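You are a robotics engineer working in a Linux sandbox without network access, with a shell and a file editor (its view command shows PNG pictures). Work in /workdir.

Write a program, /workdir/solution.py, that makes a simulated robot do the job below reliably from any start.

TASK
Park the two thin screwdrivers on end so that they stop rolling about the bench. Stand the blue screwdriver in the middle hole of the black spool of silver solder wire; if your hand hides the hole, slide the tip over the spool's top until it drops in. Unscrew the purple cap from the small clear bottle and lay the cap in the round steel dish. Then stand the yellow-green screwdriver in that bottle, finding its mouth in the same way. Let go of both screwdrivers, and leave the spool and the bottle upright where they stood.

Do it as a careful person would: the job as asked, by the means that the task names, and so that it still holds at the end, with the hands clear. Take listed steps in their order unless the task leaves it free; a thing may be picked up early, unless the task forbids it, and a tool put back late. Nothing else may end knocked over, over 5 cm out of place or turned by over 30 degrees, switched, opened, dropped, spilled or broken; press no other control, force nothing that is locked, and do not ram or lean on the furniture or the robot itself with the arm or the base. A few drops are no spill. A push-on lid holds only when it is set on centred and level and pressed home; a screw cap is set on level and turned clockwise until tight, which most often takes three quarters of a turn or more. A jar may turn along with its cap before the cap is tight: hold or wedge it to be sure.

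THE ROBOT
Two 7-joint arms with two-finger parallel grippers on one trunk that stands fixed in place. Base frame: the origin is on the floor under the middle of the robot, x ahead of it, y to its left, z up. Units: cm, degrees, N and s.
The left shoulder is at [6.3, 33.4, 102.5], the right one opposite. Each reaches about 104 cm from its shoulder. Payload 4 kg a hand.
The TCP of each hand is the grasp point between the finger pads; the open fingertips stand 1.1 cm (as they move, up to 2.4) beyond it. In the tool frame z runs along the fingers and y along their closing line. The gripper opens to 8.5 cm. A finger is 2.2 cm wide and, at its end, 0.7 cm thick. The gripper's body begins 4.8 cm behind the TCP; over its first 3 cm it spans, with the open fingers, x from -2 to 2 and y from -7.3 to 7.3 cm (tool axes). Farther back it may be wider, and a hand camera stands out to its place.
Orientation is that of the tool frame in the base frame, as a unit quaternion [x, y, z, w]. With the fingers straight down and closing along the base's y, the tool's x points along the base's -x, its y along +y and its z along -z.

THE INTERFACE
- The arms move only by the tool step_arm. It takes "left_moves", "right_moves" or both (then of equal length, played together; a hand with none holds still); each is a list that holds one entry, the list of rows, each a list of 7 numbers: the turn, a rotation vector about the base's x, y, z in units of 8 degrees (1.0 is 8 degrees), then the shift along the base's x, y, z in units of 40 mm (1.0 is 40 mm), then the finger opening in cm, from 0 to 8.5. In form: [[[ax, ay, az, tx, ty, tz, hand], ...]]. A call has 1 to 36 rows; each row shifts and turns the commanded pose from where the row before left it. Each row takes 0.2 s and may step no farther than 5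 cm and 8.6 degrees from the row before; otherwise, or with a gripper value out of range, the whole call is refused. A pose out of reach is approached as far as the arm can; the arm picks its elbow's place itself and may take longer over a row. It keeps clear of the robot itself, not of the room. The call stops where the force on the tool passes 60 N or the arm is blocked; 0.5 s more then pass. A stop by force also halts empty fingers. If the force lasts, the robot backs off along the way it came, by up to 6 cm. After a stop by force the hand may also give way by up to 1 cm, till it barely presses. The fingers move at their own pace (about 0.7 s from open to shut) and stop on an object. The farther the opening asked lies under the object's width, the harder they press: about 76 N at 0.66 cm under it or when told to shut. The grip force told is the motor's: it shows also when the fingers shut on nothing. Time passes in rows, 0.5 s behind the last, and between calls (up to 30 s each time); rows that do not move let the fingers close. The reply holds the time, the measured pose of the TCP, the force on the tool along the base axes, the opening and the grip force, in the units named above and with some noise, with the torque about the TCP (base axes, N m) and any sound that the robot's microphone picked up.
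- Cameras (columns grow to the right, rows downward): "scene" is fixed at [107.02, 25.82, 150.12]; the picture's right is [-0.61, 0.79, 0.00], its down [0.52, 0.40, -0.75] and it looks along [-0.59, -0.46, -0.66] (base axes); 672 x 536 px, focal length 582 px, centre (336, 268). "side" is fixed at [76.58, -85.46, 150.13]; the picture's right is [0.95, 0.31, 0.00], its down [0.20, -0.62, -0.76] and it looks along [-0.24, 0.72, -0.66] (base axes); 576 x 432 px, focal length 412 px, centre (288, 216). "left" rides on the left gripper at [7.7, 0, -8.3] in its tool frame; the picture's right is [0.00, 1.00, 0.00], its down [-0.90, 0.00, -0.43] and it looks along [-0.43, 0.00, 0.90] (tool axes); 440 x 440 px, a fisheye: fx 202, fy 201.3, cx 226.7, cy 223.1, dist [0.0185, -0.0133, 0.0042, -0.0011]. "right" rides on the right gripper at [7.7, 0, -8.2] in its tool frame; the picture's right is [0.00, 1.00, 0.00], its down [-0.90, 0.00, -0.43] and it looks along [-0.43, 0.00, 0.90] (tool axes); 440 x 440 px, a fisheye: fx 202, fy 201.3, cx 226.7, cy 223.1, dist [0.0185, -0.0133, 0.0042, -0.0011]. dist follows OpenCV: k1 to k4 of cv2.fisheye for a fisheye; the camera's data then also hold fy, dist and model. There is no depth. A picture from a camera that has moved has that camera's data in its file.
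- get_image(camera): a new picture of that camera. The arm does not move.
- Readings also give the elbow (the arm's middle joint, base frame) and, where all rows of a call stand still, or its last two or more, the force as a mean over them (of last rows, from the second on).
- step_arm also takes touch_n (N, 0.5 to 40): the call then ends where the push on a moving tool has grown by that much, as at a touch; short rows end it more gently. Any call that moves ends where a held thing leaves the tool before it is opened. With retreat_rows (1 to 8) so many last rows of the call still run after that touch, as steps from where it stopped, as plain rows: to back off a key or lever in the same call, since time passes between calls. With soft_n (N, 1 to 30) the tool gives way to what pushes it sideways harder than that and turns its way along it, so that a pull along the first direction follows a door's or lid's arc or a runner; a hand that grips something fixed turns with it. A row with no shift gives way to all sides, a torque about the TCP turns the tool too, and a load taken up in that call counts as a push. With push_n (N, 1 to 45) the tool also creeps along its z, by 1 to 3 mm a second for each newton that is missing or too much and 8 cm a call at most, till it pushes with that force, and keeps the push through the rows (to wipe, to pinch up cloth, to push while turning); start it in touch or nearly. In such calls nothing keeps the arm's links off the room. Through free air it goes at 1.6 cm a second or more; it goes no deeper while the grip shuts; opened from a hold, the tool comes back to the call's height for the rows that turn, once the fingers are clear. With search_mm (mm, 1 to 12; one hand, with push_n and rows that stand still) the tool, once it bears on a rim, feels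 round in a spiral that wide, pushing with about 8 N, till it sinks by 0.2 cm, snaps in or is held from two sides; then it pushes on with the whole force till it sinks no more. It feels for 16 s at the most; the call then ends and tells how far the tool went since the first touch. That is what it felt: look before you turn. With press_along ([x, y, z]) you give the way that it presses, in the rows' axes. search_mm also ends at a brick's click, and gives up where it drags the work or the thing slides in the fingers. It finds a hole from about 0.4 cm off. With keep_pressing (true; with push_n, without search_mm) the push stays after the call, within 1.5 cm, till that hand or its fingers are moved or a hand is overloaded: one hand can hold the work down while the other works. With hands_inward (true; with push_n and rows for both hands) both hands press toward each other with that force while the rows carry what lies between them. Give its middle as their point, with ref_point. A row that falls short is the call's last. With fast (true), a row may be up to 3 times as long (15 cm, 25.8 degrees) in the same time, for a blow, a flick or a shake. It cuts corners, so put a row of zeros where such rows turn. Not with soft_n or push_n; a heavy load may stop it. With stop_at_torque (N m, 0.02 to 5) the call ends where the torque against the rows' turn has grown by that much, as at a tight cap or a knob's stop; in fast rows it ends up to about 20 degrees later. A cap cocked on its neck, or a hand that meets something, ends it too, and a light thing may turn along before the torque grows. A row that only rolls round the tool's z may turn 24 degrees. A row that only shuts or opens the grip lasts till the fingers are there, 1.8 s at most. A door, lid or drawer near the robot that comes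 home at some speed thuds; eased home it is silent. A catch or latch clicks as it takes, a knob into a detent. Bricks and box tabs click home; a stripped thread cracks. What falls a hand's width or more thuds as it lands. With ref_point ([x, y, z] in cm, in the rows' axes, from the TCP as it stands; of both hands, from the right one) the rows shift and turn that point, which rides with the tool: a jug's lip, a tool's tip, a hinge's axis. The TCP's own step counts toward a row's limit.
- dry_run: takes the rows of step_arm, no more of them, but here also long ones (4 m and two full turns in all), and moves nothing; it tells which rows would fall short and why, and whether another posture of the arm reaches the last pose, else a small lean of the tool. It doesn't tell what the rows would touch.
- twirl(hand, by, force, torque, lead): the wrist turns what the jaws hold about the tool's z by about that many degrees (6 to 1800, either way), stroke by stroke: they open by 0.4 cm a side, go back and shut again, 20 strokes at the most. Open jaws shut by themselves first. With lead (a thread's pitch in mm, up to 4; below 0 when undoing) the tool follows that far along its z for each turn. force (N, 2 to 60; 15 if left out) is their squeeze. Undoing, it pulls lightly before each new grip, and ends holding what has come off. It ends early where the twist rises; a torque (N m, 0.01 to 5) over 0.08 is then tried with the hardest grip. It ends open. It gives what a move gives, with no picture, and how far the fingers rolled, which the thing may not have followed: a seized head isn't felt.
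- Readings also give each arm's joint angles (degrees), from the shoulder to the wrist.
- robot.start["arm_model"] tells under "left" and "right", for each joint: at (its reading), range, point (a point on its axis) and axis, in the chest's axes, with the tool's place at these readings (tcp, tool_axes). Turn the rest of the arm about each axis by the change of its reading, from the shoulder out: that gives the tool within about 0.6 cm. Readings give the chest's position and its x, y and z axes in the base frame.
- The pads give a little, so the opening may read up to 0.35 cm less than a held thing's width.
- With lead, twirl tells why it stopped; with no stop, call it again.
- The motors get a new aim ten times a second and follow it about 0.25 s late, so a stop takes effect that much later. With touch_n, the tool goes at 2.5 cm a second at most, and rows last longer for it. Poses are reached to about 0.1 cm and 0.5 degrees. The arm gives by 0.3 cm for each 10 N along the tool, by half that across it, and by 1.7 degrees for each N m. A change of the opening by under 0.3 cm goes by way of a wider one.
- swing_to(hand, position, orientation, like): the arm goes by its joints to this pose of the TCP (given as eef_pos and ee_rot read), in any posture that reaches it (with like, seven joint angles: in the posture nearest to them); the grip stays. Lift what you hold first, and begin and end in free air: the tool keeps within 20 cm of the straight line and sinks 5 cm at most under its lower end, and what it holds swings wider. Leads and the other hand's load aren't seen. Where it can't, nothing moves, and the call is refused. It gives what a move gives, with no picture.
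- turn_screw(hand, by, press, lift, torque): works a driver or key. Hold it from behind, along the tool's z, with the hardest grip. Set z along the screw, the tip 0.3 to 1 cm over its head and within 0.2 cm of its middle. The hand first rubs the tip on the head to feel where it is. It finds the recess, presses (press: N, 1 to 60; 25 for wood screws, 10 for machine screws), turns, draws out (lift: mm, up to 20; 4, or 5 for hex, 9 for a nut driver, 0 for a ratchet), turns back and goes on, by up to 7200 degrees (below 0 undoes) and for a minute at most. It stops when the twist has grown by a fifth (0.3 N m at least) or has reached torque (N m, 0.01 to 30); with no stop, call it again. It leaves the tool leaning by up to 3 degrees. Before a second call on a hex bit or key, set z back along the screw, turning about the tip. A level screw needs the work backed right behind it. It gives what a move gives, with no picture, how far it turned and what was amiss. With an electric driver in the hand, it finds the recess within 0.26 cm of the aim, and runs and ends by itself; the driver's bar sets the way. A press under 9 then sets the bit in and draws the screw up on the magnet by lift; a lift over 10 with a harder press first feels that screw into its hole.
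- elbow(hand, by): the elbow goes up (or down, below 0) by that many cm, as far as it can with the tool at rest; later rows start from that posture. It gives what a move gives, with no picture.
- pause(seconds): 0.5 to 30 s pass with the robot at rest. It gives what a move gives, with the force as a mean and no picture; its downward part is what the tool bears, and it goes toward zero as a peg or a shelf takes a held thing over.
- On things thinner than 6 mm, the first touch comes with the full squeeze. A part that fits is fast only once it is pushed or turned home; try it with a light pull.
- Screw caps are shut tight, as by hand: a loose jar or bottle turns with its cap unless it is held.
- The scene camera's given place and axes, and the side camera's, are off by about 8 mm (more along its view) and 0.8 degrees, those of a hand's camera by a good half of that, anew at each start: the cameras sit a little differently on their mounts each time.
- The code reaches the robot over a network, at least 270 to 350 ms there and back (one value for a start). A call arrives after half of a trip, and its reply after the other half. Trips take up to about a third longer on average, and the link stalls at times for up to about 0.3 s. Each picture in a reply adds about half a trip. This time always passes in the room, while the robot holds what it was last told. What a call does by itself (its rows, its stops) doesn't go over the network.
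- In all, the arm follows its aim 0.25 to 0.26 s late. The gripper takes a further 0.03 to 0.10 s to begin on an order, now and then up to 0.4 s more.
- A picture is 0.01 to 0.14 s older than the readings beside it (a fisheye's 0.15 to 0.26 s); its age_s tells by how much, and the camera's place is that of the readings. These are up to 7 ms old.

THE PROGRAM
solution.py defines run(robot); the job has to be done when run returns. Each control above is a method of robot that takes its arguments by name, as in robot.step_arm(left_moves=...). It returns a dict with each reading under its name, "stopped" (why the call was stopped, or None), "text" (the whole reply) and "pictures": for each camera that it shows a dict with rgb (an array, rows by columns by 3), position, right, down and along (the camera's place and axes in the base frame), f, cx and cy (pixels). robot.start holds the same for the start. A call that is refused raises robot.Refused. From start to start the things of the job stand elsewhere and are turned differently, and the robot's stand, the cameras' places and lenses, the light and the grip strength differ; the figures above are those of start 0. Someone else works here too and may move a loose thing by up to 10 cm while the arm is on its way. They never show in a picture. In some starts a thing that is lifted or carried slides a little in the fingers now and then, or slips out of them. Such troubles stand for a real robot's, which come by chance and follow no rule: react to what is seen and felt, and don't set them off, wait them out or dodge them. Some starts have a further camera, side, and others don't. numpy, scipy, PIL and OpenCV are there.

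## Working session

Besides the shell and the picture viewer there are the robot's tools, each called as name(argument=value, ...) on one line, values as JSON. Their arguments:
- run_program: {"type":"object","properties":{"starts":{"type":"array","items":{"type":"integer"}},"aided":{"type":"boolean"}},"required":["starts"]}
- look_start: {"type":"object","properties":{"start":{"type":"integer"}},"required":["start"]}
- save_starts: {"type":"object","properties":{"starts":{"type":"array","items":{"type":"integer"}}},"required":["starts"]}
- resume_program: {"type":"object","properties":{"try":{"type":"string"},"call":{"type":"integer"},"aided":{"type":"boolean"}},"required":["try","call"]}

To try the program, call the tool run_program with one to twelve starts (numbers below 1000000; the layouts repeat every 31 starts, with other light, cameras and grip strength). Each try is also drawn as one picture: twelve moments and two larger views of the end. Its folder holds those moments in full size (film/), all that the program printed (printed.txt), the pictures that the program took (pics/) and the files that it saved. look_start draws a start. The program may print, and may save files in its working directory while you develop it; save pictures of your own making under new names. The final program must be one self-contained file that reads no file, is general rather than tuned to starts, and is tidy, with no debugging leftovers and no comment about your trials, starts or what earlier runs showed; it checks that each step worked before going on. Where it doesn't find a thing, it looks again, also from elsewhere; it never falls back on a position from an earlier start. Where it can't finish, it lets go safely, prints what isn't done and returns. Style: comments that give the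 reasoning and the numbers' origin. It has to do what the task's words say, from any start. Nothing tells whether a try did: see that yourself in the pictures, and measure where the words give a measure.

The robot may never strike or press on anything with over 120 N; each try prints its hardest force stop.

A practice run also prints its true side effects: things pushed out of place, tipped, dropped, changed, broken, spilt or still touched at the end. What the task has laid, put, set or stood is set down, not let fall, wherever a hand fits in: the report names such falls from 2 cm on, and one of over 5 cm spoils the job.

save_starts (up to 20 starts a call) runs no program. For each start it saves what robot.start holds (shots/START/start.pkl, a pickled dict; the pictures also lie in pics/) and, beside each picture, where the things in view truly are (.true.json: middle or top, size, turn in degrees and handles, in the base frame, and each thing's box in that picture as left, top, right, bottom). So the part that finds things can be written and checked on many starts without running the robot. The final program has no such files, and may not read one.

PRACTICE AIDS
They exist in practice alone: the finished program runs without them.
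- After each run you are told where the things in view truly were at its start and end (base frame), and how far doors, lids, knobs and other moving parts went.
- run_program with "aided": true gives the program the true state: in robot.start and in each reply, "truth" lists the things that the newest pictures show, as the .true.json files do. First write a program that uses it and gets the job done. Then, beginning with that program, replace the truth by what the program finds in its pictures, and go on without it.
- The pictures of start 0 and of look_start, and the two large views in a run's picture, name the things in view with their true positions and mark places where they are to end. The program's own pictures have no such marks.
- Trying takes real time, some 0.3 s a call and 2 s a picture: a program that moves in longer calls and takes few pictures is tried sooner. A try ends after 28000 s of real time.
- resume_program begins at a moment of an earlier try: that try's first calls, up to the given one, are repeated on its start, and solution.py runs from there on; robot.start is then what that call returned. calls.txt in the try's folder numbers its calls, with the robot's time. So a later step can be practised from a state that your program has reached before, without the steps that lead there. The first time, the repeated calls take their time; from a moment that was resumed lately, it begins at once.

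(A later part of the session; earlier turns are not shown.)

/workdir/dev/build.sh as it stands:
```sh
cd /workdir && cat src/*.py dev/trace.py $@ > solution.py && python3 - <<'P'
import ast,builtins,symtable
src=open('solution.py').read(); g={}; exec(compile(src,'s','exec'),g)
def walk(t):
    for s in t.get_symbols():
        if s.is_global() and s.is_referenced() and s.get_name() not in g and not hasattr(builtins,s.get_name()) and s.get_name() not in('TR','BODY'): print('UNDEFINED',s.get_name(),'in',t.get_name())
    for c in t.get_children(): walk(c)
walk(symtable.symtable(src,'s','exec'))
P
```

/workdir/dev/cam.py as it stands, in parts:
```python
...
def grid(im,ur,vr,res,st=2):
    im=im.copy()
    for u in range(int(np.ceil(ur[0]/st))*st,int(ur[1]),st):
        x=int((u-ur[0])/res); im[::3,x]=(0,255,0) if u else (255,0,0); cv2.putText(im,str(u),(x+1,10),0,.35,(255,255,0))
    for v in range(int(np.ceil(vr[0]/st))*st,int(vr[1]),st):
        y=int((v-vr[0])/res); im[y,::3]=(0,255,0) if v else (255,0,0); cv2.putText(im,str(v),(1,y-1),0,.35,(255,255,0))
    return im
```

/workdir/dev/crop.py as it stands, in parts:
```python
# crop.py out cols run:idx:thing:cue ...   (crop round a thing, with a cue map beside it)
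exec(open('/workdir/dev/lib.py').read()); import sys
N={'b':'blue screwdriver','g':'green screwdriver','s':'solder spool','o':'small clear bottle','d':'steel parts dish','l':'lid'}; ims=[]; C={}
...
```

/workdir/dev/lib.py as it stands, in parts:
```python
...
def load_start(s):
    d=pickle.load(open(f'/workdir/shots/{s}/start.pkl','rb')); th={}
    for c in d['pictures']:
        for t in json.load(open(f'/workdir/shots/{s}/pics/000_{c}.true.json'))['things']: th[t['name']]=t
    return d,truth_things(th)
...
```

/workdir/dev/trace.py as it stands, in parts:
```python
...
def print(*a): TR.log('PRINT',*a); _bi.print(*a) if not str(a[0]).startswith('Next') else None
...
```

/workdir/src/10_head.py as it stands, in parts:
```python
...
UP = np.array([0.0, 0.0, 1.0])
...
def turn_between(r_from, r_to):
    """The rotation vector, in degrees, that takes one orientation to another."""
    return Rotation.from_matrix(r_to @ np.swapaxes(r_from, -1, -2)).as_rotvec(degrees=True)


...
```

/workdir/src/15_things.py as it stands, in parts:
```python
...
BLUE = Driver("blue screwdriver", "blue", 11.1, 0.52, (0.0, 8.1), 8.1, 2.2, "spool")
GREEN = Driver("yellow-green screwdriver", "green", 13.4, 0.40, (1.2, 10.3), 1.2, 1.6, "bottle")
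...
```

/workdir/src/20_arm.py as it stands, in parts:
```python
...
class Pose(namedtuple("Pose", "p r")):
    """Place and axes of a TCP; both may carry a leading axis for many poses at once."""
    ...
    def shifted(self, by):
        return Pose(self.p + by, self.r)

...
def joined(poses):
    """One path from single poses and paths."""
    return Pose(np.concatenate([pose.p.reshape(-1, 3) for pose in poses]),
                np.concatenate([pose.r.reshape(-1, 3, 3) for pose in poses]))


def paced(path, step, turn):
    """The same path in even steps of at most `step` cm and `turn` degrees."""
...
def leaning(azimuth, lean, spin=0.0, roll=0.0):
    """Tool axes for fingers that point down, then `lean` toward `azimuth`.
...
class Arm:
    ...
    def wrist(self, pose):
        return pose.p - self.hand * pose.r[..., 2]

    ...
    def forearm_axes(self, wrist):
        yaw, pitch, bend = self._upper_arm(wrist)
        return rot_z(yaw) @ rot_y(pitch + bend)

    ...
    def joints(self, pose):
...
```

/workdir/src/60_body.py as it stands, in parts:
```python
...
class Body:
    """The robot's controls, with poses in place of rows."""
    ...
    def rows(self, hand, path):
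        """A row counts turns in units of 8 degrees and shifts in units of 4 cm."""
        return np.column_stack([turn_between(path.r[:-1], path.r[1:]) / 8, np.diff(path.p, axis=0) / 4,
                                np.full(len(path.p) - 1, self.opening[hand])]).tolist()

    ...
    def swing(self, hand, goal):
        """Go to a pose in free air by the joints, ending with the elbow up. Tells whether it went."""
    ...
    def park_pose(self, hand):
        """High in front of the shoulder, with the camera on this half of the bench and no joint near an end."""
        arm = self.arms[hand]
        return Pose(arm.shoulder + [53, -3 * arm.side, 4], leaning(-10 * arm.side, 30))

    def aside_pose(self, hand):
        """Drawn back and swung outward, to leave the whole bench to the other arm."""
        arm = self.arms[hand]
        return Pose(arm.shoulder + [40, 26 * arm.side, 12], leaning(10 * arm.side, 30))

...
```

```bash
cd /workdir && awk '/>> uncap/{f=1} />> lay_in_dish/{f=0} f' runs/007_start32/trace.txt | grep -v "find \|pics" | cut -c1-220 | head -100
```

```text
[114] >> uncap 
[114]    plan_uncapping ((16.26 left (-10.00 86.00 6.60) right 20 0 0.00 50.00)) 0.2s
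[116]   step_ l 21  t 189.7 [73.71, -23.58, 94.48] F [0.0, 0.2, -0.1] g 7.48 q [79, 85, 70, 62, 61, 14, -140]  
[116]    go True 0.2s
[122]   step_ r 10  t 195.8 [45.95, -59.12, 114.44] F [0.3, 0.2, 0.1] g 8.51 q [-22, 4, 23, 93, -21, 60, 42]  
[124]   step_ l 18  t 201.3 [59.07, 29.93, 106.52] F [0.0, -0.5, 0.1] g 7.48 q [-13, 12, -16, 98, -1, 41, 8]  
[126]   step_ l 19  t 207.3 [73.96, -23.71, 85.16] F [-0.2, -0.9, 0.3] g 7.48 q [78, 98, 77, 57, 46, 15, -137]  
[126]    go True 0.3s
[131]   step_ l 1  t 212.4 [74.63, -23.98, 85.07] F [-0.5, 0.5, -0.8] g 7.48 q [77, 98, 76, 54, 46, 16, -136]  
[132]   step_ l 13 4.0 t 215.9 [80.63, -24.78, 84.72] F [-0.9, 0.6, -0.9] g 7.48 q [65, 96, 69, 36, 44, 24, -125]  
[133]   step_ l 1  t 217.2 [80.62, -24.79, 84.73] F [0.02, -0.2, 0.04] g 5.41 q [65, 96, 69, 36, 44, 24, -125]  
[134]   step_ l 1  t 218.7 [80.63, -24.79, 84.74] F [0.08, -0.05, 0.4] g 4.69 q [65, 96, 69, 36, 44, 24, -125]  
[134] >> unscrew 
[136]   step_ r 10  t 222.1 [58.97, -29.88, 106.54] F [-0.3, -0.8, -0.5] g 5.45 q [4, 11, 4, 98, -8, 42, 14]  
[138]   step_ r 9  t 225.3 [81.05, -25.05, 94.31] F [0.8, 0.9, -0.5] g 5.45 q [10, 53, 9, 45, -6, 62, -4]  
[138]    go True 0.3s
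[143]   step_ r 2  t 229.4 [80.89, -24.88, 92.74] F [0.6, 0.5, 0.4] g 5.45 q [10, 54, 9, 47, -6, 60, -4]  
[144]   step_ r 5 4.0 t 231.3 [81.1, -24.99, 90.31] F [0.5, -0.4, -0.2] g 5.45 q [10, 55, 8, 48, -6, 58, -4]  
[145]   step_ r 1  t 232.8 [81.07, -24.97, 90.4] F [-0.17, 0.25, 0.16] g 3.52 q [10, 55, 8, 48, -6, 58, -4]  
[146]   step_ r 9  t 235.4 [81.21, -25.34, 90.45] F [2.9, -1.5, -0.1] g 3.52 q [-3, 62, -10, 33, -6, 72, 50]  
[147]   step_ r 3  t 236.9 [81.21, -25.36, 90.56] F [3.0, -2.2, -0.2] g 3.52 q [-3, 62, -10, 33, -6, 72, 50]  
[148]   pause r   t 238.8 [81.21, -25.36, 90.56] F [2.97, -1.57, -1.68] g 3.52 q [-3, 62, -10, 33, -6, 72, 50]  
[149]     TRUTH small clear bottle [81.6, -25.0, 83.7] -> [81.6, -25.0, 84.0] 3.0 0
[149]   step_ r 4  t 240.5 [81.22, -25.39, 90.83] F [3.5, -1.5, -3.7] g 3.52 q [-3, 62, -10, 32, -6, 73, 50]  
[150]   pause r   t 242.3 [81.23, -25.38, 90.82] F [3.07, -1.55, -3.79] g 3.52 q [-3, 62, -10, 32, -6, 73, 50]  
[151]   step_ r 2  t 243.6 [81.24, -25.31, 90.66] F [2.7, -1.1, -3.3] g 3.52 q [-3, 62, -10, 32, -6, 72, 50]  
[152]   step_ r 1  t 245.7 [81.27, -25.37, 90.56] F [0.24, -0.08, -0.35] g 4.58 q [-3, 62, -10, 32, -6, 72, 50]  
[153]   step_ r 7  t 247.9 [80.9, -24.86, 90.64] F [1.1, -0.2, -0.9] g 4.58 q [10, 54, 8, 50, -5, 56, -4]  
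[154]   step_ r 1  t 249.4 [80.9, -24.91, 90.76] F [-0.04, -0.79, 0.42] g 3.52 q [10, 54, 8, 50, -5, 56, -4]  
[155]   step_ r 9  t 252.0 [81.14, -25.38, 90.87] F [2.4, -3.1, -0.1] g 3.52 q [-3, 62, -11, 33, -5, 72, 50]  
[156]   step_ r 3  t 253.6 [81.08, -25.47, 90.97] F [3.5, -3.3, -3.0] g 3.52 q [-4, 62, -11, 34, -5, 72, 50]  
[157]   pause r   t 255.5 [81.08, -25.47, 90.97] F [2.31, -3.47, -1.91] g 3.52 q [-4, 62, -11, 34, -5, 72, 50]  
[158]     TRUTH small clear bottle [81.6, -24.9, 83.7] -> [81.7, -24.9, 84.0] 3.0 1
[158]   step_ r 4  t 257.3 [81.16, -25.4, 91.25] F [3.0, -4.4, -4.4] g 3.52 q [-3, 62, -11, 32, -5, 73, 50]  
[159]   pause r   t 259.1 [81.16, -25.4, 91.25] F [2.42, -4.49, -4.57] g 3.52 q [-3, 62, -11, 32, -5, 73, 50]  
[160]   step_ r 2  t 260.3 [81.17, -25.38, 91.04] F [2.0, -3.6, -1.8] g 3.52 q [-3, 62, -11, 33, -5, 72, 50]  
[161]     TRUTH small clear bottle [81.7, -24.8, 83.8] -> [81.7, -25.0, 83.6] 3.0 0
[161]   step_ r 1  t 262.4 [81.14, -25.42, 90.93] F [0.06, -0.46, -0.56] g 4.62 q [-3, 62, -11, 33, -5, 72, 50]  
[162]   step_ r 7  t 264.7 [81.02, -24.64, 90.78] F [0.1, 0.9, -0.6] g 4.62 q [10, 54, 7, 48, -5, 57, -4]  
[163]   step_ r 1  t 266.1 [81.07, -24.82, 90.85] F [0.04, -1.43, 0.86] g 3.53 q [10, 54, 7, 48, -5, 57, -4]  
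[164]   step_ r 9  t 268.8 [81.14, -25.35, 90.89] F [4.0, -5.7, 0.9] g 3.53 q [-3, 62, -12, 32, -5, 73, 50]  
[165]   step_ r 3  t 270.2 [81.15, -25.34, 90.97] F [3.3, -4.9, -1.3] g 3.53 q [-3, 62, -12, 32, -5, 73, 50]  
[166]   pause r   t 272.2 [81.15, -25.34, 90.98] F [3.96, -4.74, -1.66] g 3.53 q [-3, 62, -12, 32, -5, 73, 50]  
[167]     TRUTH small clear bottle [81.6, -24.9, 83.7] -> [81.6, -24.9, 84.0] 3.0 0
[167]   step_ r 4  t 273.9 [81.15, -25.38, 91.29] F [5.1, -5.1, -6.0] g 3.53 q [-3, 62, -12, 32, -5, 74, 50] BIGF 9 
[168]   pause r   t 275.8 [81.15, -25.38, 91.3] F [4.15, -4.78, -4.48] g 3.53 q [-3, 62, -12, 32, -5, 74, 50]  
[169]   step_ r 2  t 277.1 [81.16, -25.36, 91.07] F [4.7, -3.8, -2.7] g 3.53 q [-3, 62, -12, 32, -5, 73, 50]  
[170]   step_ r 1  t 279.2 [81.18, -25.43, 90.89] F [0.55, -0.44, -0.23] g 4.59 q [-3, 62, -12, 32, -5, 73, 50]  
[171]   step_ r 7  t 281.5 [80.76, -24.59, 90.98] F [-0.2, -0.5, -1.1] g 4.59 q [10, 54, 7, 50, -4, 56, -5]  
[172]   step_ r 1  t 283.0 [80.81, -24.76, 91.11] F [0.18, -2.08, 1.14] g 3.58 q [10, 54, 7, 50, -4, 56, -5]  
[173]   step_ r 9  t 285.6 [81.05, -25.43, 91.17] F [2.3, -5.1, 2.2] g 3.58 q [-4, 62, -13, 34, -4, 72, 50]  
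[174]   step_ r 3  t 287.1 [81.06, -25.42, 91.19] F [2.5, -4.0, -1.6] g 3.58 q [-4, 62, -13, 34, -4, 72, 50]  
[175]   pause r   t 288.9 [81.06, -25.42, 91.19] F [2.81, -4.44, -1.16] g 3.58 q [-4, 62, -13, 34, -4, 72, 50]  
[176]     TRUTH small clear bottle [81.7, -24.8, 83.6] -> [81.7, -24.8, 83.9] 3.0 0
[176]   step_ r 4  t 290.6 [81.02, -25.51, 91.51] F [3.8, -4.5, -4.7] g 3.58 q [-4, 62, -13, 33, -4, 72, 50]  
[177]   pause r   t 292.4 [81.02, -25.51, 91.53] F [3.39, -4.53, -3.92] g 3.58 q [-4, 62, -13, 33, -4, 72, 50]  
[178]   step_ r 2  t 293.7 [81.1, -25.41, 91.37] F [1.8, -5.1, -2.6] g 3.58 q [-4, 62, -12, 33, -4, 72, 50]  
[179]     TRUTH small clear bottle [81.7, -24.7, 83.8] -> [81.7, -25.0, 83.6] 3.0 0
[179]   step_ r 1  t 295.7 [81.14, -25.52, 91.3] F [-0.02, -0.49, 0.04] g 4.62 q [-4, 62, -12, 33, -4, 72, 50]  
[180]   step_ r 7  t 298.0 [80.78, -24.4, 90.96] F [0.0, 0.2, -0.1] g 4.65 q [10, 53, 6, 51, -4, 55, -5]  
[181]   step_ r 1  t 299.5 [80.82, -24.7, 91.03] F [-0.06, -2.54, 1.43] g 3.55 q [10, 53, 7, 51, -4, 55, -5]  
[182]   step_ r 9  t 302.1 [80.99, -25.47, 91.1] F [3.3, -4.9, 2.4] g 3.55 q [-4, 61, -13, 35, -4, 71, 50]  
[183]   step_ r 3  t 303.5 [80.97, -25.49, 91.12] F [3.9, -5.0, -2.4] g 3.55 q [-4, 61, -13, 35, -4, 71, 50]  
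[184]   pause r   t 305.4 [80.97, -25.5, 91.13] F [4.08, -4.67, -1.34] g 3.55 q [-4, 61, -13, 35, -4, 71, 50]  
[185]     TRUTH small clear bottle [81.6, -24.8, 83.6] -> [81.7, -24.8, 84.0] 3.0 1
[185]   step_ r 4  t 307.0 [81.02, -25.49, 91.45] F [3.2, -5.7, -3.9] g 3.55 q [-4, 61, -13, 34, -4, 72, 50]  
[186]   pause r   t 308.9 [81.02, -25.49, 91.44] F [3.97, -4.76, -3.76] g 3.55 q [-4, 61, -13, 34, -4, 72, 50]  
[187]   step_ r 2  t 310.1 [80.98, -25.5, 91.26] F [3.6, -4.3, -1.4] g 3.55 q [-4, 61, -13, 34, -4, 71, 50]  
[188]     TRUTH small clear bottle [81.6, -24.8, 83.8] -> [81.7, -25.0, 83.6] 3.0 0
[188]   step_ r 1  t 312.3 [81.02, -25.66, 91.07] F [0.04, -0.34, -0.17] g 4.61 q [-4, 62, -13, 34, -4, 71, 50]  
[189]   step_ r 7  t 314.5 [80.8, -24.31, 91.06] F [1.6, -2.2, 0.0] g 4.63 q [10, 54, 6, 50, -3, 56, -6]  
[190]   step_ r 1  t 315.8 [80.75, -24.19, 91.09] F [0.33, -0.58, -0.26] g 5.45 q [10, 54, 6, 50, -3, 56, -6]  
[191]   step_ r 7  t 318.0 [80.75, -24.18, 94.11] F [-0.9, 0.2, -0.2] g 5.45 q [10, 52, 6, 47, -3, 61, -6]  
[192]   step_ l 1  t 319.7 [80.58, -24.77, 84.73] F [0.12, -0.03, 0.13] g 5.41 q [65, 96, 69, 36, 44, 24, -125]  
[193]   step_ l 1  t 321.0 [80.58, -24.77, 84.73] F [-0.17, -0.07, -0.17] g 7.51 q [65, 96, 69, 36, 44, 24, -125]  
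[194]   step_ l 7  t 323.4 [73.67, -23.78, 85.14] F [-0.3, 0.4, -0.6] g 7.51 q [79, 98, 77, 57, 44, 16, -135]  
[194] PRINT Setback: the right hand did not get to its pose: out of reach.
[194] >> survey 
[196]   step_ r 8  t 326.3 [58.87, -30.1, 106.42] F [-0.6, -0.1, -0.7] g 5.45 q [0, 11, -1, 99, -7, 41, 14]  
[197]   step_ l 15 6.0 t 333.1 [73.59, -23.78, 99.53] F [1.1, -0.2, -0.8] g 7.51 q [80, 81, 73, 63, 47, 12, -122]  
[198]   swing l   t 341.1 [58.97, 30.02, 106.49] F [0.2, -0.6, -0.8] g 7.51 q [1, 11, 1, 98, -8, 42, 14]  
[199]   step_ l 1  t 342.3 [58.97, 30.03, 106.51] F [-0.07, -0.18, -0.18] g 8.52 q [1, 11, 1, 98, -8, 42, 14]  
[200]   step_ r 1  t 343.8 [58.92, -30.07, 106.38] F [0.14, 0.02, -0.29] g 8.54 q [0, 11, -1, 98, -7, 41, 14]  
[204] PRINT Next: unscrew the cap.
[204] >> uncap 
[204]    plan_uncapping ((16.22 left (-10.00 86.00 6.60) right 20 0 0.00 50.00)) 0.2s
[206]   step_ r 10  t 350.9 [46.1, -58.96, 114.59] F [-0.1, 1.5, 0.6] g 8.54 q [-28, 4, 17, 92, -21, 61, 42]  
[208]   step_ l 25  t 357.5 [73.89, -23.62, 94.49] F [0.4, 0.2, -0.8] g 7.51 q [78, 83, 64, 62, 74, 19, -146]  
[208]    go True 0.3s
[214]   step_ l 18  t 366.5 [59.24, 29.94, 106.38] F [0.1, 0.8, 0.1] g 7.51 q [-13, 12, -16, 98, -1, 41, 8]  
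[216]   step_ l 19  t 371.6 [73.81, -23.74, 85.29] F [0.0, -0.1, -0.4] g 7.51 q [78, 97, 75, 57, 48, 16, -138]  
[216]    go True 0.2s
[221]   step_ l 1  t 376.4 [74.77, -23.44, 85.07] F [-0.3, -0.4, -1.0] g 7.51 q [77, 97, 76, 56, 48, 16, -138]  
[222]   step_ l 12 4.0 t 379.7 [80.49, -24.88, 84.68] F [0.1, -0.4, 0.2] g 7.51 q [65, 96, 68, 36, 46, 24, -126]  
[223]   step_ l 1  t 381.2 [80.58, -24.81, 84.69] F [0.12, -0.2, -0.01] g 5.38 q [65, 96, 69, 36, 46, 24, -126]  
[224]   step_ l 1  t 382.7 [80.58, -24.81, 84.68] F [0.18, -0.21, -0.08] g 4.65 q [65, 96, 69, 36, 46, 24, -126]  
[224] >> unscrew 
[226]   step_ r 10  t 386.0 [59.07, -29.86, 106.5] F [0.2, 0.2, -0.8] g 5.44 q [0, 11, -1, 98, -7, 41, 14]  
[228]   step_ r 9  t 389.8 [81.05, -25.01, 94.33] F [0.2, 0.4, 0.6] g 5.44 q [9, 53, 5, 45, -2, 62, -6]  
[228]    go True 0.2s
```

```bash
cd /workdir && cat > dev/layouts.py <<'E'
exec(open('/workdir/dev/lib.py').read())
import matplotlib; matplotlib.use('Agg'); import matplotlib.pyplot as plt
fig,ax=plt.subplots(5,4,figsize=(16,11))
for s,a in enumerate(ax.ravel()):
    d,T=load_start(s)
    for k,r,c in(('spool',2.7,'k'),('bottle',2.4,'m'),('dish',7.4,'grey')): a.add_patch(plt.Circle((-T[k][1],T[k][0]),r,color=c))
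    for D,c in((BLUE,'b'),(GREEN,'g')):
        p,q=T[D].butt,T[D].butt+D.length*T[D].axis; a.plot([-p[1],-q[1]],[p[0],q[0]],c); a.plot(-p[1],p[0],c+'o')
    a.set_xlim(-45,70); a.set_ylim(45,95); a.set_aspect('equal'); a.set_title(str(s),pad=1); a.grid()
plt.tight_layout(); plt.savefig('/tmp/lay.png',dpi=80)
E
python3 dev/layouts.py
```

```text
Traceback (most recent call last):
  File "/workdir/dev/layouts.py", line 2, in <module>
    import matplotlib; matplotlib.use('Agg'); import matplotlib.pyplot as plt
    ^^^^^^^^^^^^^^^^^
ModuleNotFoundError: No module named 'matplotlib'
```

```bash
cd /workdir && cat > dev/exp1.py <<'E'

def run(robot):
    b=Body(robot); h='right'
    def rd(r,tag,goal): print(tag,'err',np.array(r[h+'_eef_pos'])-goal.p,turn_between(goal.r,Rotation.from_quat(r[h+'_ee_rot']).as_matrix()),[k for k in r if 'reach' in k],r['stopped'])
    aim=b.park_pose(h); b.swing('left',b.park_pose('left')); b.swing(h,aim); rd(b.state,'swing',aim)
    def mv(goal,step,turn,tag,**o):
        nonlocal aim
        r=robot.step_arm(right_moves=[b.rows(h,paced(joined([aim,goal]),step,turn))],**o); aim=goal; rd(r,tag,goal); return r
    rd(robot.pause(seconds=1),'pause',aim)
    for goal in (Pose(np.array([70,-20,100.]),leaning(20,10)),Pose(np.array([70,-20,92.]),leaning(20,10)),Pose(np.array([60,-5,95.]),leaning(70,20)),Pose(np.array([80,-25,95.]),leaning(0,20)),Pose(np.array([80,-25,95.]),leaning(50,20)),Pose(np.array([80,-25,95.]),leaning(0,20))):
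        mv(goal,3.5,8,'fast')
        r=robot.get_image(camera='left'); rd(r,' image',aim)
        rd(robot.pause(seconds=1),' pause',aim)
        mv(aim.shifted(-0.5*UP),.25,8,' slow')
        mv(aim.shifted(0.2*UP),.1,8,' tiny')
    print(list(r))
    home=aim
    r=mv(aim.shifted([15,0,0]),2,8,'far'); print(r['text'])
    rd(robot.pause(seconds=1),' pause',aim)
    mv(home,2,8,'back')
    rd(robot.pause(seconds=1),' pause',aim)
E
sh dev/build.sh dev/exp1.py
```

```text
(no output)
```

run_program(starts=[31], aided=true)

```text
start 31: the program crashed; ended at 15 s after 2 calls; force stops 0; side effects: none; picture: runs/008_start31/film.png
truly, at the start (base frame, cm): blue screwdriver middle [69.8, 5.7, 78.5], turned 100.0 degrees; solder spool middle [67.5, -9.9, 79.4], turned -40.0 degrees; small clear bottle middle [55.7, -22.7, 83.6], turned -36.0 degrees; steel parts dish middle [64.4, -40.9, 80.1], turned 57.0 degrees; green screwdriver middle [72.2, -24.1, 78.4], turned -128.0 degrees; lid middle [55.7, -22.7, 88.6], turned -36.0 degrees
truly, at the end (base frame, cm): blue screwdriver middle [69.8, 5.7, 78.5], turned 100.0 degrees; solder spool middle [67.5, -9.9, 79.4], turned -40.0 degrees; small clear bottle middle [55.7, -22.7, 83.6], turned -36.0 degrees; steel parts dish middle [64.4, -40.9, 80.1], turned 57.0 degrees; green screwdriver middle [72.2, -24.1, 78.4], turned -128.0 degrees; lid middle [55.7, -22.7, 88.6], turned -36.0 degrees; charging cable middle [88.6, 30.6, 78.2]; usb plug middle [84.6, 66.5, 110.0], turned 108.0 degrees
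Traceback (most recent call last):
  File "solution.py", line 1959, in run
    aim=b.park_pose(h); b.swing('left',b.park_pose('left')); b.swing(h,aim); rd(b.state,'swing',aim)
                                                                             ~~^^^^^^^^^^^^^^^^^^^^^
  File "solution.py", line 1958, in rd
    def rd(r,tag,goal): print(tag,'err',np.array(r[h+'_eef_pos'])-goal.p,turn_between(goal.r,Rotation.from_quat(r[h+'_ee_rot']).as_matrix()),[k for k in r if 'reach' in k],r['stopped'])
                        ~~~~~^^^^^^^^^^^^^^^^^^^^^^^^^^^^^^^^^^^^^^^^^^^^^^^^^^^^^^^^^^^^^^^^^^^^^^^^^^^^^^^^^^^^^^^^^^^^^^^^^^^^^^^^^^^^^^^^^^^^^^^^^^^^^^^^^^^^^^^^^^^^^^^^^^^^^^^^^^^^
  File "solution.py", line 1946, in print
    def print(*a): TR.log('PRINT',*a); _bi.print(*a) if not str(a[0]).startswith('Next') else None
                   ^^
NameError: name 'TR' is not defined
```

```bash
cd /workdir && sed -i 's/^def run(robot):/print=_bi.print\ndef run(robot):/' dev/exp1.py && sh dev/build.sh dev/exp1.py
```

```text
(no output)
```

run_program(starts=[31], aided=true)

```text
start 31: the program crashed; ended at 21 s after 5 calls; force stops 0; side effects: none; picture: runs/009_start31/film.png
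truly, at the start (base frame, cm): blue screwdriver middle [69.8, 5.7, 78.5], turned 100.0 degrees; solder spool middle [67.5, -9.9, 79.4], turned -40.0 degrees; small clear bottle middle [55.7, -22.7, 83.6], turned -36.0 degrees; steel parts dish middle [64.4, -40.9, 80.1], turned 57.0 degrees; green screwdriver middle [72.2, -24.1, 78.4], turned -128.0 degrees; lid middle [55.7, -22.7, 88.6], turned -36.0 degrees
truly, at the end (base frame, cm): blue screwdriver middle [69.8, 5.7, 78.5], turned 100.0 degrees; solder spool middle [67.5, -9.9, 79.4], turned -40.0 degrees; small clear bottle middle [55.7, -22.7, 83.6], turned -36.0 degrees; steel parts dish middle [64.4, -40.9, 80.1], turned 57.0 degrees; green screwdriver middle [72.2, -24.1, 78.4], turned -128.0 degrees; lid middle [55.7, -22.7, 88.6], turned -36.0 degrees; usb plug middle [101.1, -15.0, 79.1], turned -90.0 degrees; charger switch middle [104.7, -15.0, 82.0], turned to -9.0 degrees (shut -9.0, open 9.0); charging cable middle [88.6, 30.6, 78.2]; customer's board middle [105.0, -29.0, 78.1], turned -90.0 degrees; bench charger middle [107.0, -15.0, 79.8], turned -90.0 degrees; usb plug middle [84.6, 66.5, 110.0], turned 108.0 degrees
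truly, parts that move: charger switch turns from -9 (shut) to 9 (open) degrees: -9 at the start, -9 to -9 on the way, -9 at the end
swing err [-0.03 -0.01  0.01] [-0.01 -0.14 -0.15] [] None
pause err [-0.02  0.03  0.  ] [-0.04 -0.14 -0.04] [] None
fast err [-0.05 -0.2   0.37] [-0.12  0.09 -0.36] [] None
Traceback (most recent call last):
  File "solution.py", line 1967, in run
    r=robot.get_image(camera='left'); rd(r,' image',aim)
                                      ~~^^^^^^^^^^^^^^^^
  File "solution.py", line 1959, in rd
    def rd(r,tag,goal): print(tag,'err',np.array(r[h+'_eef_pos'])-goal.p,turn_between(goal.r,Rotation.from_quat(r[h+'_ee_rot']).as_matrix()),[k for k in r if 'reach' in k],r['stopped'])
                                                 ~^^^^^^^^^^^^^^
KeyError: 'right_eef_pos'
```

```bash
cd /workdir && sed -i "s/r=robot.get_image(camera='left'); rd(r,' image',aim)/rd(robot.pause(seconds=.5),' p.5',aim)/" dev/exp1.py && sed -i "s/    print(list(r))/    print(list(robot.get_image(camera='left')))/" dev/exp1.py && sh dev/build.sh dev/exp1.py
```

```text
(no output)
```

run_program(starts=[31], aided=true)

```text
start 31: the program ran to its end; ended at 77 s after 38 calls; force stops 0; side effects: none; picture: runs/010_start31/film.png
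truly, at the start (base frame, cm): blue screwdriver middle [69.8, 5.7, 78.5], turned 100.0 degrees; solder spool middle [67.5, -9.9, 79.4], turned -40.0 degrees; small clear bottle middle [55.7, -22.7, 83.6], turned -36.0 degrees; steel parts dish middle [64.4, -40.9, 80.1], turned 57.0 degrees; green screwdriver middle [72.2, -24.1, 78.4], turned -128.0 degrees; lid middle [55.7, -22.7, 88.6], turned -36.0 degrees
truly, at the end (base frame, cm): blue screwdriver middle [69.8, 5.7, 78.5], turned 100.0 degrees; solder spool middle [67.5, -9.9, 79.4], turned -40.0 degrees; small clear bottle middle [55.7, -22.7, 83.6], turned -36.0 degrees; steel parts dish middle [64.4, -40.9, 80.1], turned 57.0 degrees; green screwdriver middle [72.2, -24.1, 78.4], turned -128.0 degrees; lid middle [55.7, -22.7, 88.6], turned -36.0 degrees; usb plug middle [101.1, -15.0, 79.1], turned -90.0 degrees; charger switch middle [104.7, -15.0, 82.0], turned to -9.0 degrees (shut -9.0, open 9.0); customer's board middle [105.0, -29.0, 78.1], turned -90.0 degrees; small plastic cup middle [100.5, -46.0, 80.0], turned -90.0 degrees; customer's battery middle [105.0, -38.5, 78.2], turned -84.0 degrees; bench charger middle [107.0, -15.0, 79.8], turned -90.0 degrees; charging cable middle [88.6, 30.6, 78.2]; usb plug middle [84.6, 66.5, 110.0], turned 108.0 degrees
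truly, parts that move: charger switch turns from -9 (shut) to 9 (open) degrees: -9 at the start, -9 to -9 on the way, -9 at the end
ow err [ 0.04 -0.03 -0.14] [-0.09 -0.15 -0.12] [] None
 tiny err [-0.03  0.03 -0.07] [-0.09 -0.15 -0.12] [] None
fast err [-0.17  0.11 -0.13] [-0.2  -0.26  0.1 ] [] None
 p.5 err [-0.14  0.09 -0.16] [-0.1  -0.17 -0.04] [] None
 pause err [-0.14  0.09 -0.15] [-0.1  -0.17 -0.04] [] None
 slow err [-0.13  0.01 -0.1 ] [-0.01 -0.11 -0.02] [] None
 tiny err [-0.13  0.01 -0.04] [-0.1  -0.17 -0.04] [] None
fast err [-0.01 -0.08  0.17] [ 0.47  0.08 -0.03] [] None
 p.5 err [-0.04 -0.09  0.24] [ 0.34 -0.04  0.06] [] None
 pause err [-0.04 -0.09  0.22] [ 0.34 -0.04  0.06] [] None
 slow err [ 0.01 -0.01  0.03] [ 0.34 -0.04  0.06] [] None
 tiny err [-0.1  -0.06  0.06] [ 0.23 -0.15  0.04] [] None
fast err [-0.07  0.03 -0.13] [-0.01  0.15  0.13] [] None
 p.5 err [-0.05  0.03 -0.04] [0.05 0.06 0.02] [] None
 pause err [-0.05  0.03 -0.03] [0.05 0.06 0.02] [] None
 slow err [-0.03  0.04 -0.1 ] [0.05 0.06 0.02] [] None
 tiny err [-0.14  0.05 -0.12] [0.05 0.06 0.02] [] None
fast err [ 0.    0.1  -0.05] [ 0.04 -0.17 -0.23] [] None
 p.5 err [ 0.    0.05 -0.06] [-0.11 -0.17 -0.02] [] None
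 pause err [ 0.    0.06 -0.05] [-0.11 -0.17 -0.02] [] None
 slow err [-0.08 -0.03 -0.11] [-0.11 -0.17 -0.02] [] None
 tiny err [-0.12  0.07 -0.15] [-0.11 -0.17 -0.02] [] None
['stopped', 'text', 'taken', 'truth', 'pictures']
far err [-8.38  0.13 -0.16] [-0.11 -0.17 -0.02] ['right hand out of reach, approached as far as the arm can'] None
time: 70.4
left_eef_pos: [58.98, 29.99, 106.5]
left_ee_rot: [0.962, -0.085, 0.257, 0.023]
left_ft_force: [0.4, -0.2, -1.0]
left_moment: [0.01, 0.03, 0.02]
left_finger_gap: 8.52
left_gripper_force: 0.0
left_joint angles: [2.2, 11.1, 2.4, 98.3, -8.2, 41.3, 14.8]
left_elbow: [13.86, 33.09, 143.6]
right_eef_pos: [86.62, -24.87, 94.54]
right_ee_rot: [0.984, 0.0, 0.175, 0.001]
right_ft_force: [0.3, -0.3, -1.0]
right_moment: [0.03, 0.02, -0.02]
right_finger_gap: 8.53
right_gripper_force: 0.0
right_joint angles: [6.7, 72.2, 7.6, 2.3, -5.1, 85.4, -6.2]
right_elbow: [46.11, -28.73, 115.02]
right hand out of reach, approached as far as the arm can: row 4 (row 4: joint 4 at its end (1 is at the shoulder); short by 0.9 cm and 0.0 degrees)
right joints allow a turn about the tool's z of: [170.0, -180.0]
chest position: [-0.01, -0.0, 102.49]
chest axes: [[1.0, 0.0, 0.0], [0.0, 1.0, 0.0], [0.0, 0.0, 1.0]]
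 pause err [-8.39  0.12 -0.1 ] [-0.11 -0.28 -0.02] [] None
back err [-8.47  0.15 -0.28] [-0.11 -0.28 -0.02] [] None
 pause err [-8.45  0.14 -0.33] [-0.11 -0.28 -0.02] [] None
```

```bash
cd /workdir && cat > dev/draw.py <<'E'
def draw_layouts(Ts,names,out,cols=4):
    ims=[]
    for T,n in zip(Ts,names):
        im=np.full((180,400,3),255,np.uint8); k=3.4
        P=lambda p:(int((45-p[1])*k),int((97-p[0])*k))
        for x in range(50,100,10): cv2.line(im,P((x,45)),P((x,-70)),(225,225,225))
        for y in range(-60,50,20): cv2.line(im,P((45,y)),P((97,y)),(225,225,225) if y else (150,150,150))
        for key,r,c in(('dish',7.4,(170,170,170)),('spool',2.7,(0,0,0)),('bottle',2.4,(200,0,200))): cv2.circle(im,P(T[key]),int(r*k),c,-1)
        for D,c in((BLUE,(255,0,0)),(GREEN,(0,170,0))):
            p,q=T[D].butt,T[D].butt+D.length*T[D].axis; cv2.line(im,P(p),P(q),c,2); cv2.circle(im,P(p),4,c,-1)
        cv2.putText(im,str(n),(3,15),0,.5,(0,0,200)); cv2.rectangle(im,(0,0),(399,179),(0,0,0)); ims.append(im)
    while len(ims)%cols: ims.append(ims[0]*0)
    cv2.imwrite(out,np.vstack([np.hstack(ims[i:i+cols]) for i in range(0,len(ims),cols)]))
E
cat > dev/layouts.py <<'E'
exec(open('/workdir/dev/lib.py').read()); exec(open('/workdir/dev/draw.py').read())
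draw_layouts([load_start(s)[1] for s in range(20)],range(20),'/tmp/lay.png')
print(ARMS['left'].model['range'])
E
python3 dev/layouts.py
```

```text
[[-175.0, 175.0], [-126.0, 126.0], [-175.0, 175.0], [2.0, 145.0], [-175.0, 175.0], [-117.0, 117.0], [-175.0, 175.0]]
```

View /tmp/lay.png

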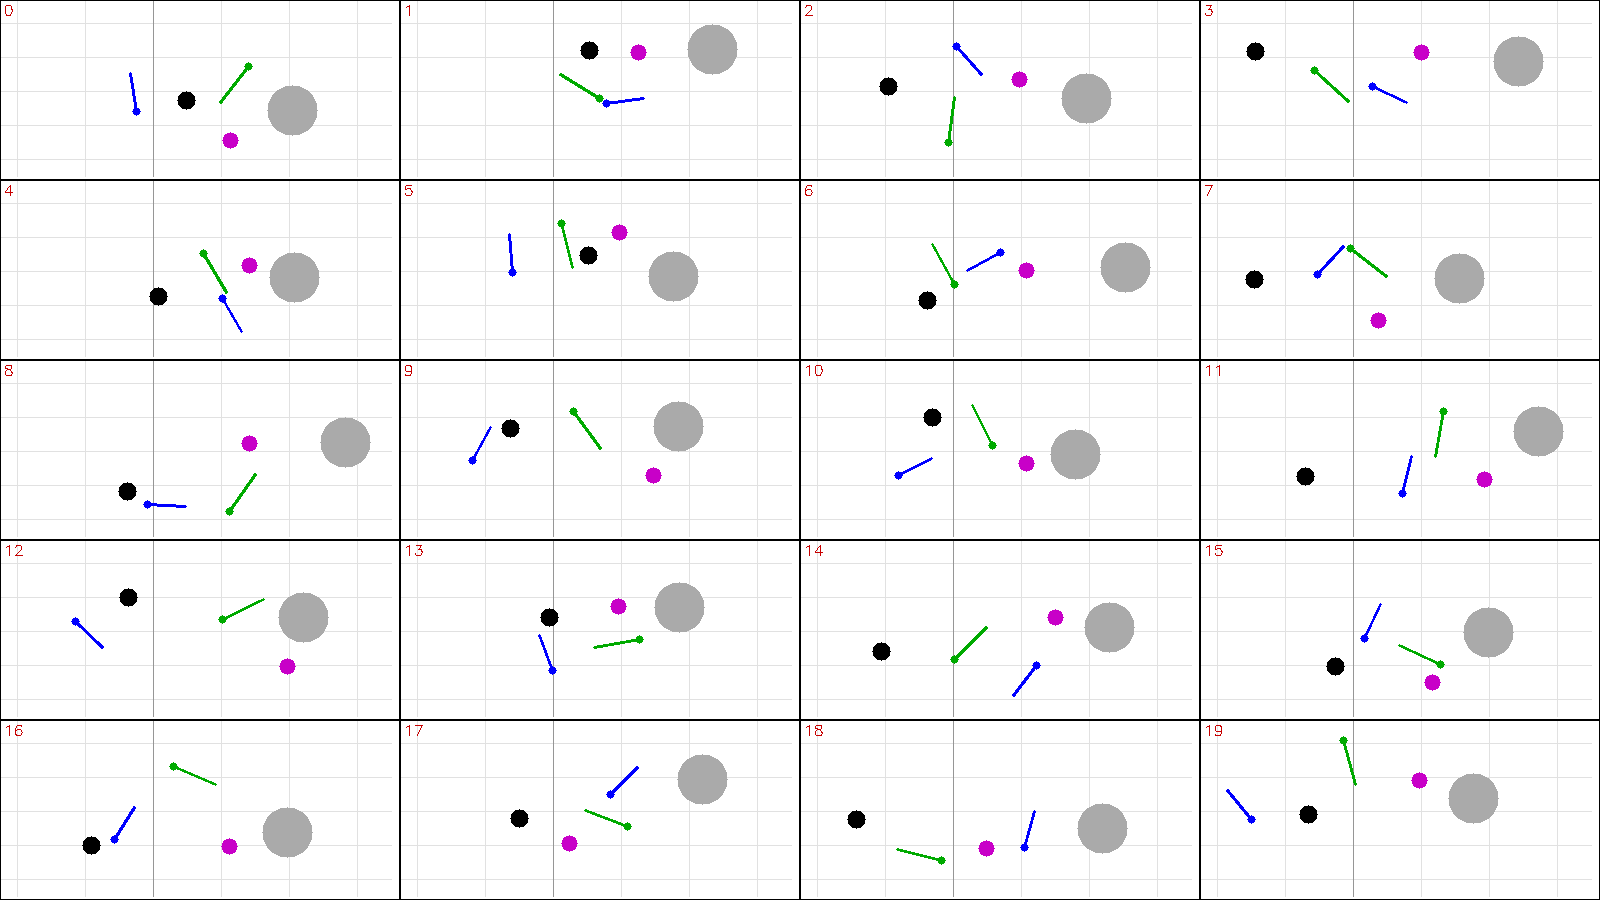

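```bash
cd /workdir && cat > dev/exp1.py <<'E'

print=_bi.print
def run(robot):
    b=Body(robot); h='left'
    def rd(r,tag,goal): print(tag,r['time'],'err',np.array(r[h+'_eef_pos'])-goal.p,np.round(r[h+'_joint angles']),r[h+'_elbow'],r['stopped'],[l for l in r['text'].split('\n') if not l.startswith(('left_','right_','time','chest')) and 'joints allow' not in l])
    aim=b.park_pose(h); b.swing('right',b.park_pose('right'));b.swing('right',b.aside_pose('right')); b.swing(h,aim); rd(b.state,'swing',aim)
    def mv(goal,step,turn,tag,**o):
        nonlocal aim
        r=robot.step_arm(left_moves=[b.rows(h,paced(joined([aim,goal]),step,turn))],**o); aim=goal; rd(r,tag,goal); return r
    for goal,by in ((Pose(np.array([74,-23,100.]),leaning(-10,86)),30),(Pose(np.array([60,10,100.]),leaning(20,10)),10),(Pose(np.array([55,-15,100.]),leaning(-70,40)),50),(b.park_pose(h),20)):
        mv(goal,3.5,8,'fast')
        w=b.arms[h].wrist(goal); print('  model',np.round(b.arms[h].joints(goal)),w-b.arms[h].fore*b.arms[h].forearm_axes(w)[:,2])
        try: rd(robot.elbow(hand=h,by=by),' elbow',aim)
        except robot.Refused as e: print('REF',e)
E
sh dev/build.sh dev/exp1.py
```

```text
(no output)
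```

run_program(starts=[31], aided=true)

```text
start 31: the program ran to its end; ended at 42 s after 11 calls; force stops 0; side effects: none; picture: runs/011_start31/film.png
truly, at the start (base frame, cm): blue screwdriver middle [69.8, 5.7, 78.5], turned 100.0 degrees; solder spool middle [67.5, -9.9, 79.4], turned -40.0 degrees; small clear bottle middle [55.7, -22.7, 83.6], turned -36.0 degrees; steel parts dish middle [64.4, -40.9, 80.1], turned 57.0 degrees; green screwdriver middle [72.2, -24.1, 78.4], turned -128.0 degrees; lid middle [55.7, -22.7, 88.6], turned -36.0 degrees
truly, at the end (base frame, cm): blue screwdriver middle [69.8, 5.7, 78.5], turned 100.0 degrees; solder spool middle [67.5, -9.9, 79.4], turned -40.0 degrees; small clear bottle middle [55.7, -22.7, 83.6], turned -36.0 degrees; steel parts dish middle [64.4, -40.9, 80.1], turned 57.0 degrees; green screwdriver middle [72.2, -24.1, 78.4], turned -128.0 degrees; charging cable middle [88.6, 30.6, 78.2]
truly, parts that move: charger switch turns from -9 (shut) to 9 (open) degrees: -9 at the start, -9 to -9 on the way, -9 at the end
swing 18.3 err [-0.03  0.01  0.01] [ 2. 11.  2. 98. -8. 41. 15.] [14.29, 33.23, 143.77] None []
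fast 22.5 err [ 0.19 -0.17  0.04] [ 81.  88.  88.  64. -20.   8. -68.] [13.86, -8.54, 103.46] None []
  model [  53.   64.   -0.   63.  119.   51. -135.] [ 28.54   2.63 120.9 ]
 elbow 28.1 err [ 0.19 -0.14  0.06] [  65.   66.   26.   63.  105.   38. -142.] [22.87, -1.46, 119.55] None ['left hand out of reach, approached as far as the arm can: row 1']
fast 31.4 err [-0.03  0.05 -0.14] [ 17.  36. -19.  67.  20.  72. -57.] [29.89, 26.36, 136.61] None []
  model [ 27.  35.  -0.  67.   8.  71. -49.] [ 27.51  22.08 136.96]
 elbow 33.1 err [-0.04  0.06 -0.17] [ 27.  35.  -0.  68.   8.  71. -49.] [27.84, 22.48, 137.14] None ['left hand out of reach, approached as far as the arm can: row 1']
fast 36.4 err [-0.03  0.1  -0.11] [ 12.  40. -41.  82.  10.  30.  26.] [32.4, 28.39, 134.91] None []
  model [ 35.  33.  -0.  83. -39.  36.  62.] [ 25.03  19.78 137.6 ]
REF 50 is not a number from -40 to 40
fast 40.5 err [-0.02 -0.24 -0.17] [-17.  12. -22.  98.   1.  40.   6.] [13.98, 36.16, 143.82] None []
  model [ 0. 11. -0. 98. -7. 41. 14.] [ 14.11  32.93 143.77]
 elbow 41.7 err [-0.03 -0.28 -0.18] [-17.  12. -22.  98.   2.  40.   6.] [13.98, 36.16, 143.82] None ['left hand out of reach, approached as far as the arm can: row 1']
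```

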